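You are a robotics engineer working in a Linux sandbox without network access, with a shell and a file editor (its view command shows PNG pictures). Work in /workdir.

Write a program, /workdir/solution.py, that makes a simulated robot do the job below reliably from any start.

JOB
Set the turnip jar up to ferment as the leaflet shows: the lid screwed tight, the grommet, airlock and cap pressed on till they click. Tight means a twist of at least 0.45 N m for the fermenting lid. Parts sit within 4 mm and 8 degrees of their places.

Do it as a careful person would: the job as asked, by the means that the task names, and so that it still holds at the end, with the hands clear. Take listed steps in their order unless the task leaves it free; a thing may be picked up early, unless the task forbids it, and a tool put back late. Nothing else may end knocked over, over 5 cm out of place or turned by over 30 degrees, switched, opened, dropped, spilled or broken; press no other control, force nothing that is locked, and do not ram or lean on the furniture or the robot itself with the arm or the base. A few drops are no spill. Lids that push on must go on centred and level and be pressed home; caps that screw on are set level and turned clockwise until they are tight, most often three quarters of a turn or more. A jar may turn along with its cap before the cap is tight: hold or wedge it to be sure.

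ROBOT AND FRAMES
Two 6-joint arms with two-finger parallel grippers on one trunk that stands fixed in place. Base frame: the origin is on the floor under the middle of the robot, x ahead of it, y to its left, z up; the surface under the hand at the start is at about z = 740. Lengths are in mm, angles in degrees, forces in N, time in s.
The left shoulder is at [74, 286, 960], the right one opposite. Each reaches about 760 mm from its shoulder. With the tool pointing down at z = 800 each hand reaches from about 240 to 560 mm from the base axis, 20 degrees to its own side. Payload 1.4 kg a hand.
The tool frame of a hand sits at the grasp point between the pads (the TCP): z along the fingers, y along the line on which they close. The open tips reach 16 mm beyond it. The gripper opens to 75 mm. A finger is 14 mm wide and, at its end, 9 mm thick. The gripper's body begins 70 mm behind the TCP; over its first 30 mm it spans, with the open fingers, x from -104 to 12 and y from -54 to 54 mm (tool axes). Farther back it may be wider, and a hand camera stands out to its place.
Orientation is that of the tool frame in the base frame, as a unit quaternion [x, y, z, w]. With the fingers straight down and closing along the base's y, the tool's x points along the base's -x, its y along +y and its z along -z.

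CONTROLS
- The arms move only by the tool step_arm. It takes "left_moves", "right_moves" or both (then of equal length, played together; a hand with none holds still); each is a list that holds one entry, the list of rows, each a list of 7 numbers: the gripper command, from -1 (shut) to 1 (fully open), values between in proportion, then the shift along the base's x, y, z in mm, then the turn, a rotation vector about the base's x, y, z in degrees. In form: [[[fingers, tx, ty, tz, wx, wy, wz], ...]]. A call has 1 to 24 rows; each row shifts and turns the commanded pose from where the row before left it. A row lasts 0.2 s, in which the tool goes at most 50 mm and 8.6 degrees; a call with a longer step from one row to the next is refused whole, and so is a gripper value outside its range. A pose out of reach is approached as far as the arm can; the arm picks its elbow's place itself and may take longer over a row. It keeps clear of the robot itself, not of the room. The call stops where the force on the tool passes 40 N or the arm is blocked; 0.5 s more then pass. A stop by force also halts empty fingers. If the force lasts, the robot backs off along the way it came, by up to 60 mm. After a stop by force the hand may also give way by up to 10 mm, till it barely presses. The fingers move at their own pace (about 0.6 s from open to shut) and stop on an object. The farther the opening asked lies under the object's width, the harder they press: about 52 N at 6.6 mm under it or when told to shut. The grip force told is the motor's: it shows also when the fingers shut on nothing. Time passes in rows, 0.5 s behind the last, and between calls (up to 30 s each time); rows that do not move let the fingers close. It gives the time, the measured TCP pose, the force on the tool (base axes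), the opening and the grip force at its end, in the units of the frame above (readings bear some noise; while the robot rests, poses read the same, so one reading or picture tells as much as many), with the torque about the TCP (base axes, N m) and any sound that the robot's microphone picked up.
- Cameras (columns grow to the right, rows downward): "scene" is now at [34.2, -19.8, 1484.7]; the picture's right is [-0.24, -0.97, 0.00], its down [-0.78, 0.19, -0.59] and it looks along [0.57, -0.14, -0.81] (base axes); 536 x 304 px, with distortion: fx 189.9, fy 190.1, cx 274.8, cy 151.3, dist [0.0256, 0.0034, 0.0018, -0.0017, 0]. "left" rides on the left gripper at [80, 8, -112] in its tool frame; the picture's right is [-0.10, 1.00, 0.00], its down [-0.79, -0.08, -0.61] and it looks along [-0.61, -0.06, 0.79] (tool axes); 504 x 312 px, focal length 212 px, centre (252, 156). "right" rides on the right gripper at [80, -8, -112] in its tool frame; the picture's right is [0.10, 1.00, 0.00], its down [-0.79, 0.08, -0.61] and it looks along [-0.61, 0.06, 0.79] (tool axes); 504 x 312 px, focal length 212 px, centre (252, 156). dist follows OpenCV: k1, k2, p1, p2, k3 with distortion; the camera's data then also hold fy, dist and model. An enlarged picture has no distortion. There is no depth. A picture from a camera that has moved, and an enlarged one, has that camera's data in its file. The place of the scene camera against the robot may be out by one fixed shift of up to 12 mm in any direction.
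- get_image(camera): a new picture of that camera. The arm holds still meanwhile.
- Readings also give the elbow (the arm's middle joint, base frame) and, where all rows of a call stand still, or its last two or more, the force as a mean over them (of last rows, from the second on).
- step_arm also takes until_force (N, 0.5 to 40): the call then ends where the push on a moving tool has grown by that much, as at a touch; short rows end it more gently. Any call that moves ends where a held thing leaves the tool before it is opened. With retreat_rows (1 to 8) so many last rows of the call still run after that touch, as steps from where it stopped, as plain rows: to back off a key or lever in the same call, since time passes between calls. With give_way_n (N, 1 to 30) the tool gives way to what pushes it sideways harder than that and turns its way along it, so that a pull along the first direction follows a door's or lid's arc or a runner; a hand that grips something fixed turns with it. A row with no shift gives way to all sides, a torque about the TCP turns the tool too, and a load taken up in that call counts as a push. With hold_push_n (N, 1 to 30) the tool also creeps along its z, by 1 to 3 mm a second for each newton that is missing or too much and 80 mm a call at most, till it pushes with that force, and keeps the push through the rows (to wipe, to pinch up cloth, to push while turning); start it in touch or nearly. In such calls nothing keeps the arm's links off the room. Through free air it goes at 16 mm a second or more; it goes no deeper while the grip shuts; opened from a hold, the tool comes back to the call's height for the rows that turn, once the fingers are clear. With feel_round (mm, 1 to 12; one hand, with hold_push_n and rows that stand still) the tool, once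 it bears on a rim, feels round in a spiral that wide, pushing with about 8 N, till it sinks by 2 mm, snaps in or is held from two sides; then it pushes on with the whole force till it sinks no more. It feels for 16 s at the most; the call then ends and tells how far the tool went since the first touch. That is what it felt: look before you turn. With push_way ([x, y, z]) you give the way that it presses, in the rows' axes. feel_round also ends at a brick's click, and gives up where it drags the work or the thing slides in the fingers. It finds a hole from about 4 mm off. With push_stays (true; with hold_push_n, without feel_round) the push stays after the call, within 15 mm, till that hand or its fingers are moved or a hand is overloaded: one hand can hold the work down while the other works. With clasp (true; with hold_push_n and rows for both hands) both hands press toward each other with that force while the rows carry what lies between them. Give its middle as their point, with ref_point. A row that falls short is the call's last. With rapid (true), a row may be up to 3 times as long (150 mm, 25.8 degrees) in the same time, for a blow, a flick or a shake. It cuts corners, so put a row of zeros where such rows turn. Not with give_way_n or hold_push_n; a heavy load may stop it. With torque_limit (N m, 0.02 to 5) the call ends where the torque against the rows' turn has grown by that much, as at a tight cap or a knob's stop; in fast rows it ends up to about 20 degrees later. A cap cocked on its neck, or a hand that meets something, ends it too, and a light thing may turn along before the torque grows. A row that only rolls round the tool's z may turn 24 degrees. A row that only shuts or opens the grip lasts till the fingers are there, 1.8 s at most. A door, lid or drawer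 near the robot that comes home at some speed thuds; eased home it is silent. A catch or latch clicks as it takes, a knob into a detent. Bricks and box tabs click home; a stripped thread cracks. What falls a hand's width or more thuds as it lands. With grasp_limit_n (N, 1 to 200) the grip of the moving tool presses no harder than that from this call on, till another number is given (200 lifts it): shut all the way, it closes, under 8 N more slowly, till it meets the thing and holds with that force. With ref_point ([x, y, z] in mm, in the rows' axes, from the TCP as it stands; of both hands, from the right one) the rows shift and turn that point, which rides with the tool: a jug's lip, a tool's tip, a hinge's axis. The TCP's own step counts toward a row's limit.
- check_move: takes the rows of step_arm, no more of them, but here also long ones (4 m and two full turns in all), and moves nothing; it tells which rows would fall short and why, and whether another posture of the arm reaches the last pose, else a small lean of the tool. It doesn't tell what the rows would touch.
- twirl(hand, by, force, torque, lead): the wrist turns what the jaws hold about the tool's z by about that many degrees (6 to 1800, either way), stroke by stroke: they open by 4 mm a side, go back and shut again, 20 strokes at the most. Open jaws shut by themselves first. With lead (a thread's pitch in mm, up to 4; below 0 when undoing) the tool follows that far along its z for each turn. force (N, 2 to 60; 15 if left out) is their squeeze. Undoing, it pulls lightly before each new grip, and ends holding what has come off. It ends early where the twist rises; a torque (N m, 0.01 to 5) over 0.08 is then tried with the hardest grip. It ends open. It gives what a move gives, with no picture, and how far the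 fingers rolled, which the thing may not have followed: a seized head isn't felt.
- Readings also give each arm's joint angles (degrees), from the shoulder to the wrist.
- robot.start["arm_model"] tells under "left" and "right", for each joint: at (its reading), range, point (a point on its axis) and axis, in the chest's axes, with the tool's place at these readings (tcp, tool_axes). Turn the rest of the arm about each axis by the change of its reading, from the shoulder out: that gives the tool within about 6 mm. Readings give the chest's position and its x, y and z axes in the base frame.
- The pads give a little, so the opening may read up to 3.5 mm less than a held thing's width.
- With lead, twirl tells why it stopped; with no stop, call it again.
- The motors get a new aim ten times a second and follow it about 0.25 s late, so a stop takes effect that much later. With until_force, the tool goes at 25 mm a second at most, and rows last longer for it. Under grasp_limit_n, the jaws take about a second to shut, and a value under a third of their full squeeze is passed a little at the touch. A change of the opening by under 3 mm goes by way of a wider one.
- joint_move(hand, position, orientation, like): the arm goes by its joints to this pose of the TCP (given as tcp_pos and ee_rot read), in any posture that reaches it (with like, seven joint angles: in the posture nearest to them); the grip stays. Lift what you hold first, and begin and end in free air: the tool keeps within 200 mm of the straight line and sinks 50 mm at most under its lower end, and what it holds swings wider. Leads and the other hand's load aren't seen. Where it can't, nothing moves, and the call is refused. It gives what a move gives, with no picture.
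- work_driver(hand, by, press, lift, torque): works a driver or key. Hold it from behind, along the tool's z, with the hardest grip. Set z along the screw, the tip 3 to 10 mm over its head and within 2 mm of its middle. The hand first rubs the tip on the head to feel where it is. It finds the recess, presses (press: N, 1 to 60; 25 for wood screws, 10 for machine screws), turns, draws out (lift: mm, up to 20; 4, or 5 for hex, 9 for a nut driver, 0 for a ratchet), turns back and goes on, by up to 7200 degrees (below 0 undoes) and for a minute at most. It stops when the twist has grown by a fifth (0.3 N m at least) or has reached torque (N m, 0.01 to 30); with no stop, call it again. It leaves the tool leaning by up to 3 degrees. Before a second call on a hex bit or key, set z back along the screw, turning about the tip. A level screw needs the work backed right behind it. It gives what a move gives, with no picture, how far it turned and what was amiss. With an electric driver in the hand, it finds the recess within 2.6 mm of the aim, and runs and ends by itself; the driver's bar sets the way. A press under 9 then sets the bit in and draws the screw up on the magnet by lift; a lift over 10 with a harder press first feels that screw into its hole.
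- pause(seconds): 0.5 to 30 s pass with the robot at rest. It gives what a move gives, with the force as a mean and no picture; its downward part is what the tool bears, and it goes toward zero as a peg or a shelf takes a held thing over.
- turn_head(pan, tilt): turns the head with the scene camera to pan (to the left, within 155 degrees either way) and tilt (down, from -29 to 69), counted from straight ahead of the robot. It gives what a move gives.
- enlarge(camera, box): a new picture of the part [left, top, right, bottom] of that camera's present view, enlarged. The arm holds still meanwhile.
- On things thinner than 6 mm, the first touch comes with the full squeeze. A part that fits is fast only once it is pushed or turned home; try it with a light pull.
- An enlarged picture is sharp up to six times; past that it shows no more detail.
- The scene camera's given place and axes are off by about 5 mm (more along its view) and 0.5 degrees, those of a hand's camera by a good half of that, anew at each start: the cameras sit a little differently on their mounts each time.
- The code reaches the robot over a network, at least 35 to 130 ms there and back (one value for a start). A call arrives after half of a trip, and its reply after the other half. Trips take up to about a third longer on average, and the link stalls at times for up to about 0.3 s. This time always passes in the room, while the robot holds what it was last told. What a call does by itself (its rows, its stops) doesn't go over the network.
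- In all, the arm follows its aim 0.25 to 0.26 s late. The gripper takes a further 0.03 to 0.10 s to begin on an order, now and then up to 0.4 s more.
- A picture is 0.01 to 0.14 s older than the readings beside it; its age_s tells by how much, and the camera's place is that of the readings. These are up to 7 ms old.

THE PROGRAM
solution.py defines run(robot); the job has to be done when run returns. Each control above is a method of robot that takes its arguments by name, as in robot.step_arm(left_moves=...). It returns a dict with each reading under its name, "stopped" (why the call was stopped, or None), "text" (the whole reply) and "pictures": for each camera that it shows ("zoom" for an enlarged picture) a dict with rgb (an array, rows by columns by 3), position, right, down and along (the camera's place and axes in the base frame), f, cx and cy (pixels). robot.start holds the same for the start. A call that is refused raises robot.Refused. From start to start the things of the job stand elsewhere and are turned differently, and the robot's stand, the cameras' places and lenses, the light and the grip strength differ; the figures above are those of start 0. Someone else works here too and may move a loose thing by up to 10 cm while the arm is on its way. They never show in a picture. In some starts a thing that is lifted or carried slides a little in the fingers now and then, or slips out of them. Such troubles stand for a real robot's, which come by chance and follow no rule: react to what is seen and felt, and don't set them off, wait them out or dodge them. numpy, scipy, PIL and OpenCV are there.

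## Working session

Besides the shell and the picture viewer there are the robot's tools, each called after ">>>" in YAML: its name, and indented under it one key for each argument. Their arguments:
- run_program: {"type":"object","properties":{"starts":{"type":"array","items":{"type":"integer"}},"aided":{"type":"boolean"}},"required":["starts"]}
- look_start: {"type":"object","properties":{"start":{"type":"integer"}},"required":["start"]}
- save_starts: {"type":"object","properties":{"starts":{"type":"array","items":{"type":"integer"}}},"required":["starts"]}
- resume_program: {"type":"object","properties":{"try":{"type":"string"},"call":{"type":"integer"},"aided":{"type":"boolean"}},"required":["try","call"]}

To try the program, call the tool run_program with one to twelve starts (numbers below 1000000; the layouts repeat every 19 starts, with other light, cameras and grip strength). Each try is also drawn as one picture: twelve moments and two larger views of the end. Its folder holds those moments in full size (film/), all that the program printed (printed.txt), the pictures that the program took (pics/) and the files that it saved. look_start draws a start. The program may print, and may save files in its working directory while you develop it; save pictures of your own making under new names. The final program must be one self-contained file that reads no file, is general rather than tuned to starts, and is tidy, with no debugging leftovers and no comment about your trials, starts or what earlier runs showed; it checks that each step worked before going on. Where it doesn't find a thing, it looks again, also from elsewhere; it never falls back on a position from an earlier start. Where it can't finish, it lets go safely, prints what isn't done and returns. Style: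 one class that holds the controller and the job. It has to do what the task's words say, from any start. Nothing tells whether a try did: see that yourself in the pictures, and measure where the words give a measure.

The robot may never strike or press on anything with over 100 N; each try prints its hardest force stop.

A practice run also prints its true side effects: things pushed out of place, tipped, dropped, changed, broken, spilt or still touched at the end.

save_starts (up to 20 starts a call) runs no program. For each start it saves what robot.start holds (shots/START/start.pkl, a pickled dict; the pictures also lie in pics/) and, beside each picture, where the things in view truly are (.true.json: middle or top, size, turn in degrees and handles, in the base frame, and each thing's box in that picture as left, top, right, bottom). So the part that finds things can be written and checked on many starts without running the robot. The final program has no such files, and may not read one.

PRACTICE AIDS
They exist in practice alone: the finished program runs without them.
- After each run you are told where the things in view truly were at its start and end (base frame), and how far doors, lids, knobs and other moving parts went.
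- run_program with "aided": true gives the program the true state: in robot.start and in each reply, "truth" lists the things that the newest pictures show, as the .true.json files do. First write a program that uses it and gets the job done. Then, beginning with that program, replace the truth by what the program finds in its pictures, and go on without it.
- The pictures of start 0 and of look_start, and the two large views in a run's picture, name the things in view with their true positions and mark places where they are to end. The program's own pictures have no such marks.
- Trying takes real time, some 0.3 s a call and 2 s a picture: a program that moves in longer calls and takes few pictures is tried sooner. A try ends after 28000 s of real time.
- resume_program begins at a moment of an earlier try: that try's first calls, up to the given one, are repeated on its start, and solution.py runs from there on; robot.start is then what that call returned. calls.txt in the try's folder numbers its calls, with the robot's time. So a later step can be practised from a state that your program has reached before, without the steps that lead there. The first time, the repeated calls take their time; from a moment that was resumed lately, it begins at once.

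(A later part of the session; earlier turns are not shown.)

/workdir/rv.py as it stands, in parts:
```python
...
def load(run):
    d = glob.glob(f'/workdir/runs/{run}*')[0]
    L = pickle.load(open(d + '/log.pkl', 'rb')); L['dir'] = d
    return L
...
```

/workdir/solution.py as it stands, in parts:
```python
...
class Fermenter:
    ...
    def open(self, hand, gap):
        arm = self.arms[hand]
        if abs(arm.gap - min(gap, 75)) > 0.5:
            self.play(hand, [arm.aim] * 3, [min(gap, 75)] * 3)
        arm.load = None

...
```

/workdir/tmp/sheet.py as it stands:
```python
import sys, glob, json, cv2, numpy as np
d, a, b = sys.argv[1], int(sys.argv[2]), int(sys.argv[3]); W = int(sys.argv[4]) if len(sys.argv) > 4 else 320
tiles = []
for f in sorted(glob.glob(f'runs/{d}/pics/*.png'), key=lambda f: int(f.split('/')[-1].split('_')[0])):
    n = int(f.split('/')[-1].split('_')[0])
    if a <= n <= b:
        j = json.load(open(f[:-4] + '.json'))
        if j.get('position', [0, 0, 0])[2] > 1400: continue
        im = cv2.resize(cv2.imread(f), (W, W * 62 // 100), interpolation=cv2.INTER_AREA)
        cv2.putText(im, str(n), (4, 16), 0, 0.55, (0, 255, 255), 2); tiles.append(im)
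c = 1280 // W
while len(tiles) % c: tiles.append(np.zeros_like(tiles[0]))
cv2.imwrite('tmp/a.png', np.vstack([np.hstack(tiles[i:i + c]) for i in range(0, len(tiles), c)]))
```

View /workdir/tmp/b.png

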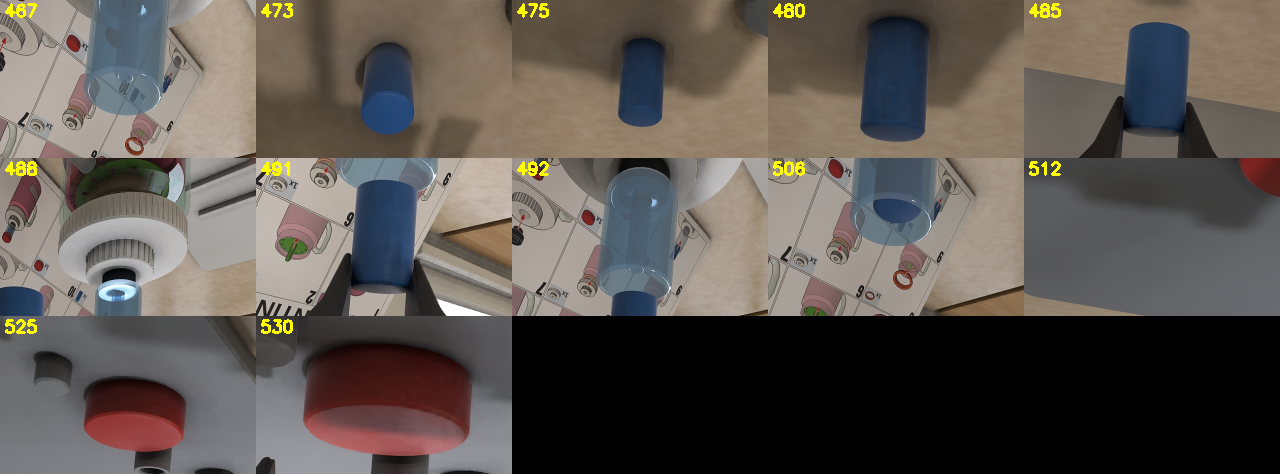

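View /workdir/tmp/a.png

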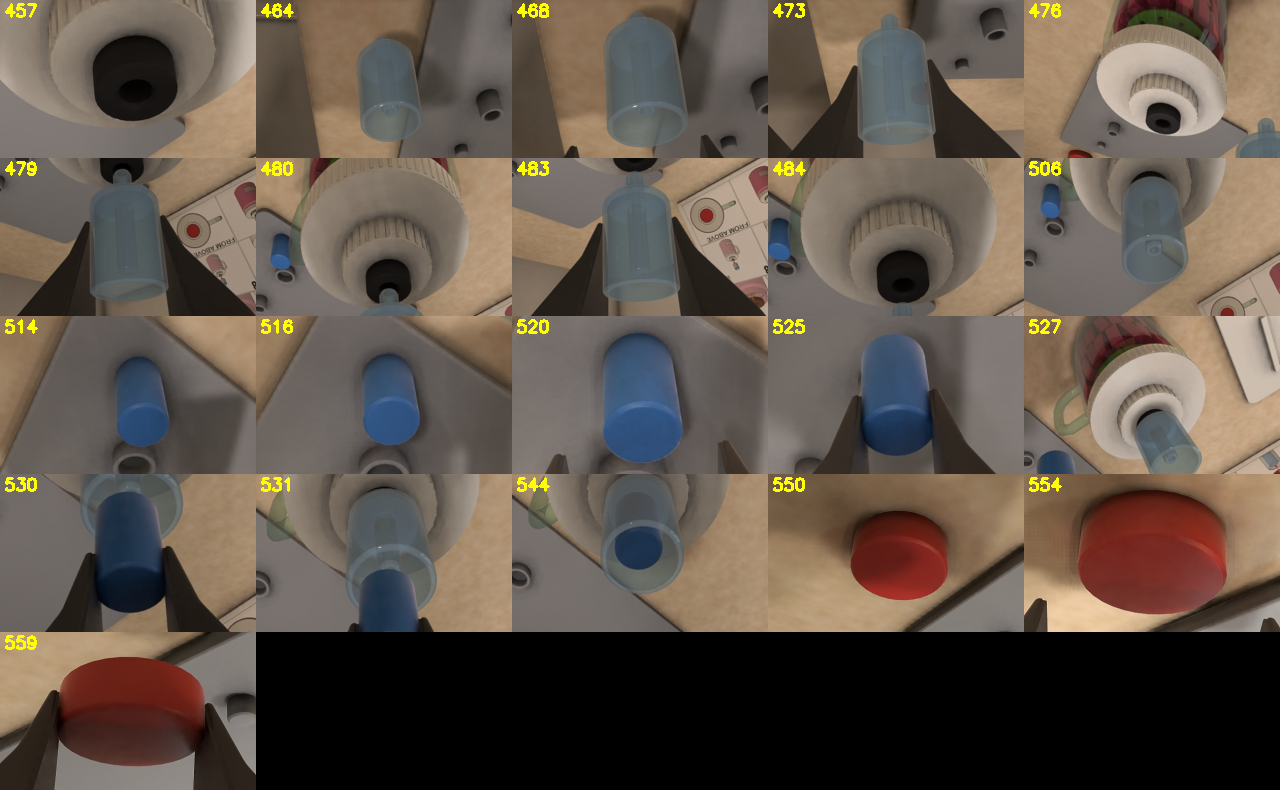

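View /workdir/tmp/c.png

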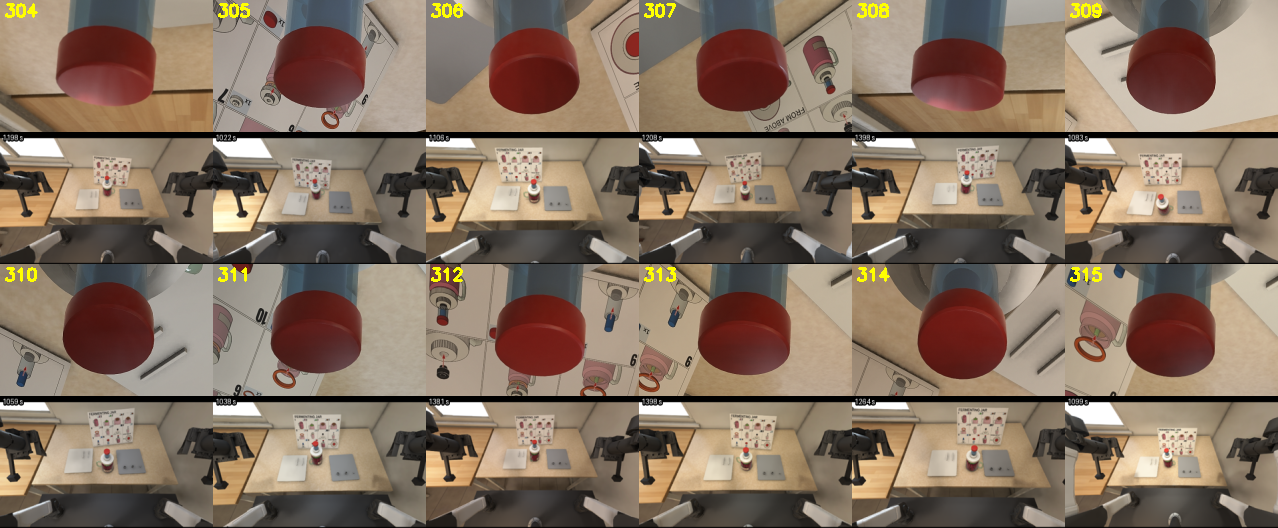

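```bash
cd /workdir && grep -n "open(\|pickle\|import \|truth\|print(" solution.py | grep -v "self.open(\|def open" ; grep -n -i "start [0-9]\|trial\|debug\|run 0\|TODO" solution.py; grep -c "^class " solution.py; python - <<'EOF'
import cv2, glob, json, numpy as np
def hand_pics(s):
    fs = sorted(glob.glob(f'runs/063_start{s}/pics/*_zoom.png'), key=lambda f: int(f.split('/')[-1].split('_')[0]))
    return [f for f in fs if json.load(open(f[:-4] + '.json'))['position'][2] < 1400]
def tile(f, s, W=213):
    t = cv2.resize(cv2.imread(f), (W, W * 62 // 100), interpolation=cv2.INTER_AREA)
    cv2.putText(t, f"{s}/{int(f.split('/')[-1].split('_')[0])}", (4, 16), 0, 0.5, (0, 255, 255), 2); return t
rows = []
for s in (310, 311, 313, 315):
    fs = hand_pics(s); k = None
    for i, f in enumerate(fs):
        if int(f.split('/')[-1].split('_')[0]) < 130: continue
        h = cv2.cvtColor(cv2.imread(f), cv2.COLOR_BGR2HSV)
        if ((h[..., 0] > 4) & (h[..., 0] < 13) & (h[..., 1] > 185) & (h[..., 2] > 130)).mean() > 0.04: k = i; break
    rows.append(np.hstack([tile(f, s) for f in fs[k - 4:k + 2]]))
cv2.imwrite('tmp/c.png', np.vstack(rows))
EOF
python tmp/sheet.py 063_start308 60 520 128; cp tmp/a.png tmp/b.png; python tmp/sheet.py 063_start309 60 300 160
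```

```text
1:import itertools
2:from types import SimpleNamespace as Data
4:import cv2
5:import numpy as np
6:from scipy.spatial.transform import Rotation
1004:            print(f'Trouble: a joint has popped with {len(self.fitted)} parts fitted')
2489:            print('Trouble:', trouble)
2509:        print('Not done: ' + ', '.join(self.undone()) if self.undone() else 'The jar is set up.')
1
```

View /workdir/tmp/c.png

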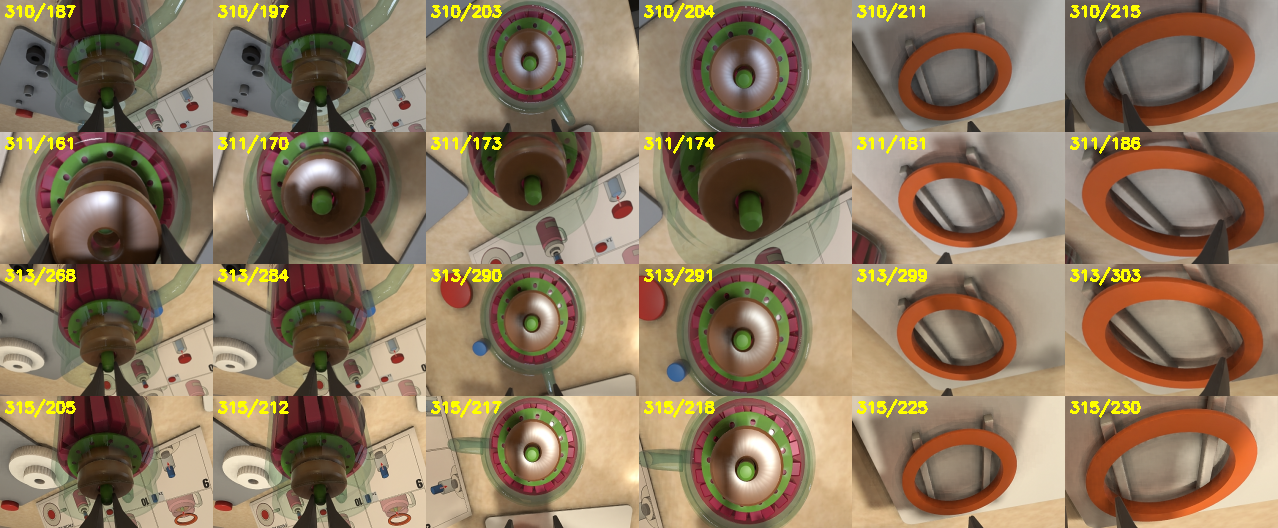

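View /workdir/tmp/b.png

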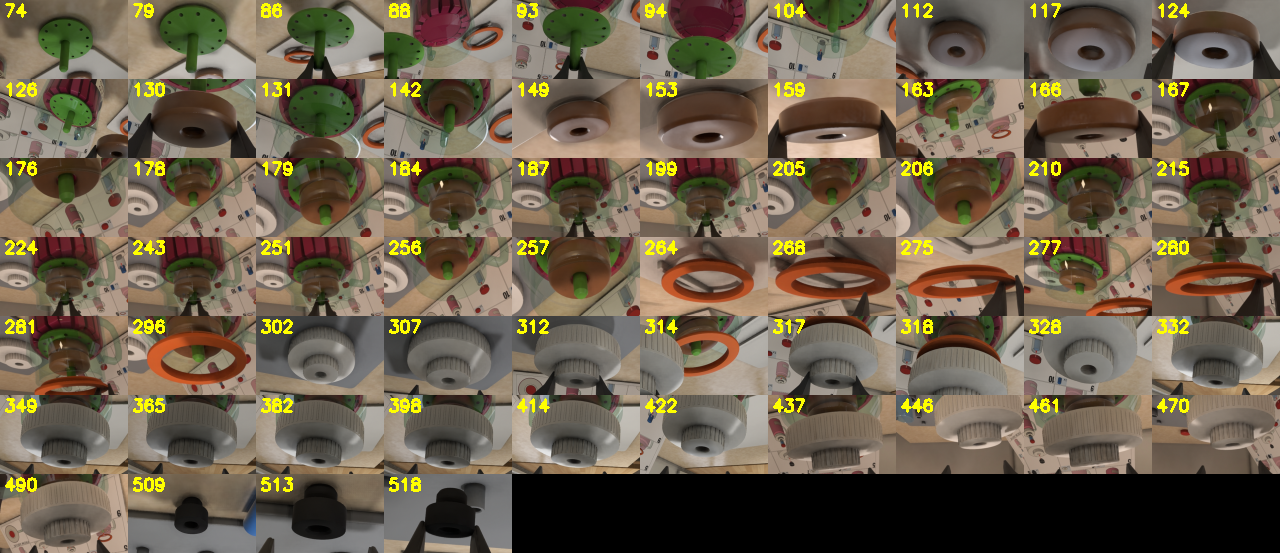

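View /workdir/tmp/a.png

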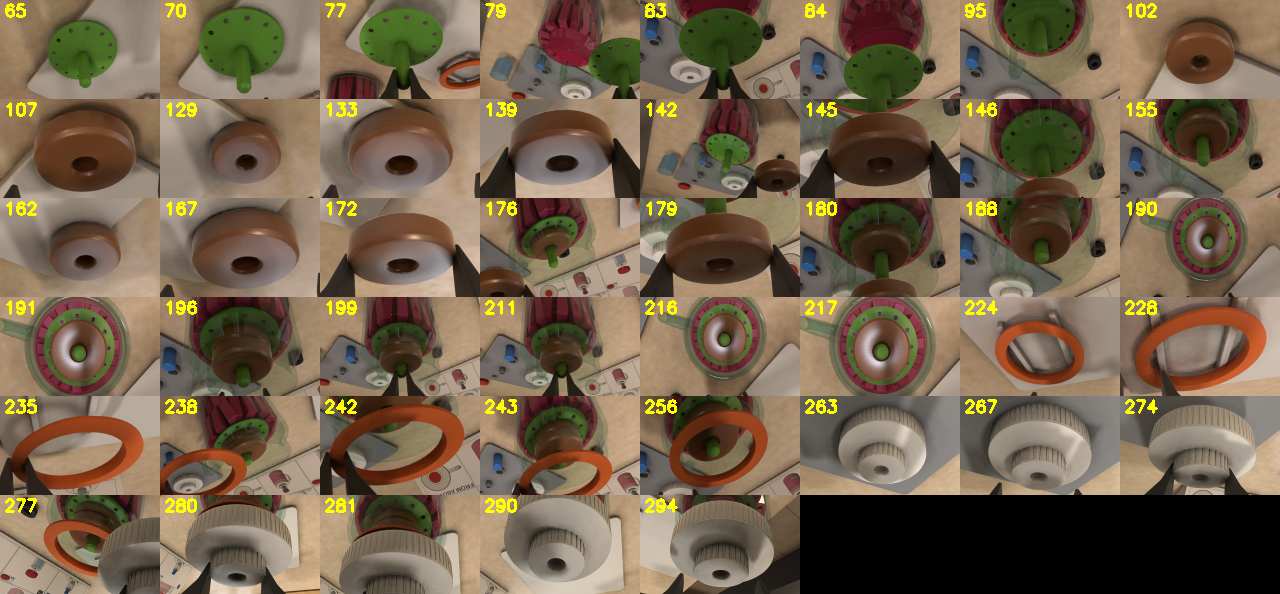

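```bash
cd /workdir; awk 'NR>430{printf "%s:%.1f%s ", $1,$2-p,(substr($4,1,3)=="ste"?"":"E")} {p=$2} END {print "\n"}' runs/063_start308/calls.txt | cut -c1-1500; python tmp/sheet.py 063_start308 505 760 160; cmp solution.py runs/063_start315/solution.py && echo "solution.py is the tried version"
```

```text
431:0.1E 432:0.2E 433:4.6 434:4.3 435:5.0 436:2.3 437:0.2E 438:1.2 439:5.2 440:3.4 441:0.2E 442:4.2 443:2.1 444:2.4 445:1.1 446:0.8 447:2.5 448:1.4 449:2.3 450:1.4 451:2.7 452:5.0 453:1.2 454:4.4 455:1.4 456:0.2E 457:0.1E 458:5.5 459:0.1E 460:3.9 461:2.1 462:3.8 463:0.1E 464:3.4 465:3.1 466:1.8 467:3.3 468:0.1E 469:6.0 470:1.0 471:0.2E 472:3.4 473:3.2 474:0.2E 475:0.3E 476:4.3 477:2.8 478:3.1 479:1.2 480:1.4 481:4.1 482:1.4 483:3.0 484:1.3 485:1.3 486:1.2 487:1.2 488:1.3 489:1.2 490:2.5 491:1.0 492:1.1 493:1.1 494:1.0 495:1.3 496:2.8 497:0.2E 498:5.0 499:2.0 500:0.2E 501:0.1E 502:5.6 503:0.2E 504:2.8 505:2.1 506:3.6 507:0.3E 508:5.1 509:3.0 510:1.9 511:2.8 512:0.2E 513:4.4 514:0.1E 515:3.0 516:3.3 517:0.1E 518:0.3E 519:3.7 520:3.4 521:1.3 522:1.4 523:5.5 524:1.8 525:1.5 526:3.0 527:1.2 528:1.3 529:1.2 530:1.3 531:1.3 532:1.2 533:1.3 534:2.4 535:1.1 536:1.0 537:1.1 538:1.0 539:1.3 540:3.4 541:0.1E 542:4.9 543:1.6 544:0.2E 545:0.1E 546:6.4 547:0.2E 548:13.3 549:0.2E 550:12.7 551:2.7 552:3.4 553:0.2E 554:4.3 555:1.8 556:1.3 557:1.4 558:4.4 559:5.6 560:1.0 561:1.5 562:0.1E 563:0.1E 564:0.2E 565:0.1E 566:0.2E 567:0.1E 568:0.2E 569:0.1E 570:14.8 571:0.1E 572:13.4 573:1.9 574:3.2 575:0.2E 576:3.9 577:2.8 578:3.0 579:1.9 580:2.4 581:0.1E 582:14.7 583:1.2 584:0.2E 585:4.1 586:3.1 587:1.4 588:2.7 589:4.6 590:1.5 591:0.1E 592:0.1E 593:6.6 594:2.6 595:0.1E 596:3.5 597:2.0 598:3.6 599:0.2E 600:4.0 601:3.1 602:1.8 603:2.4 604:0.2E 605:5.2 606:0.1E 607:3.5 608:2.8 609:0.2E 610:0.2E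 611:4.3 

solution.py is the tried version
```

View /workdir/tmp/a.png

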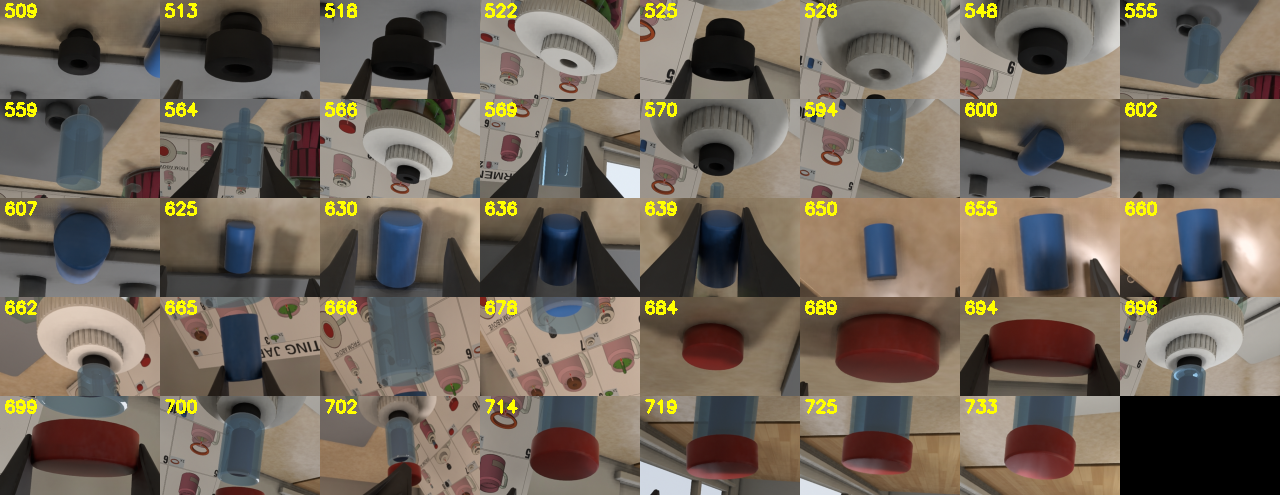

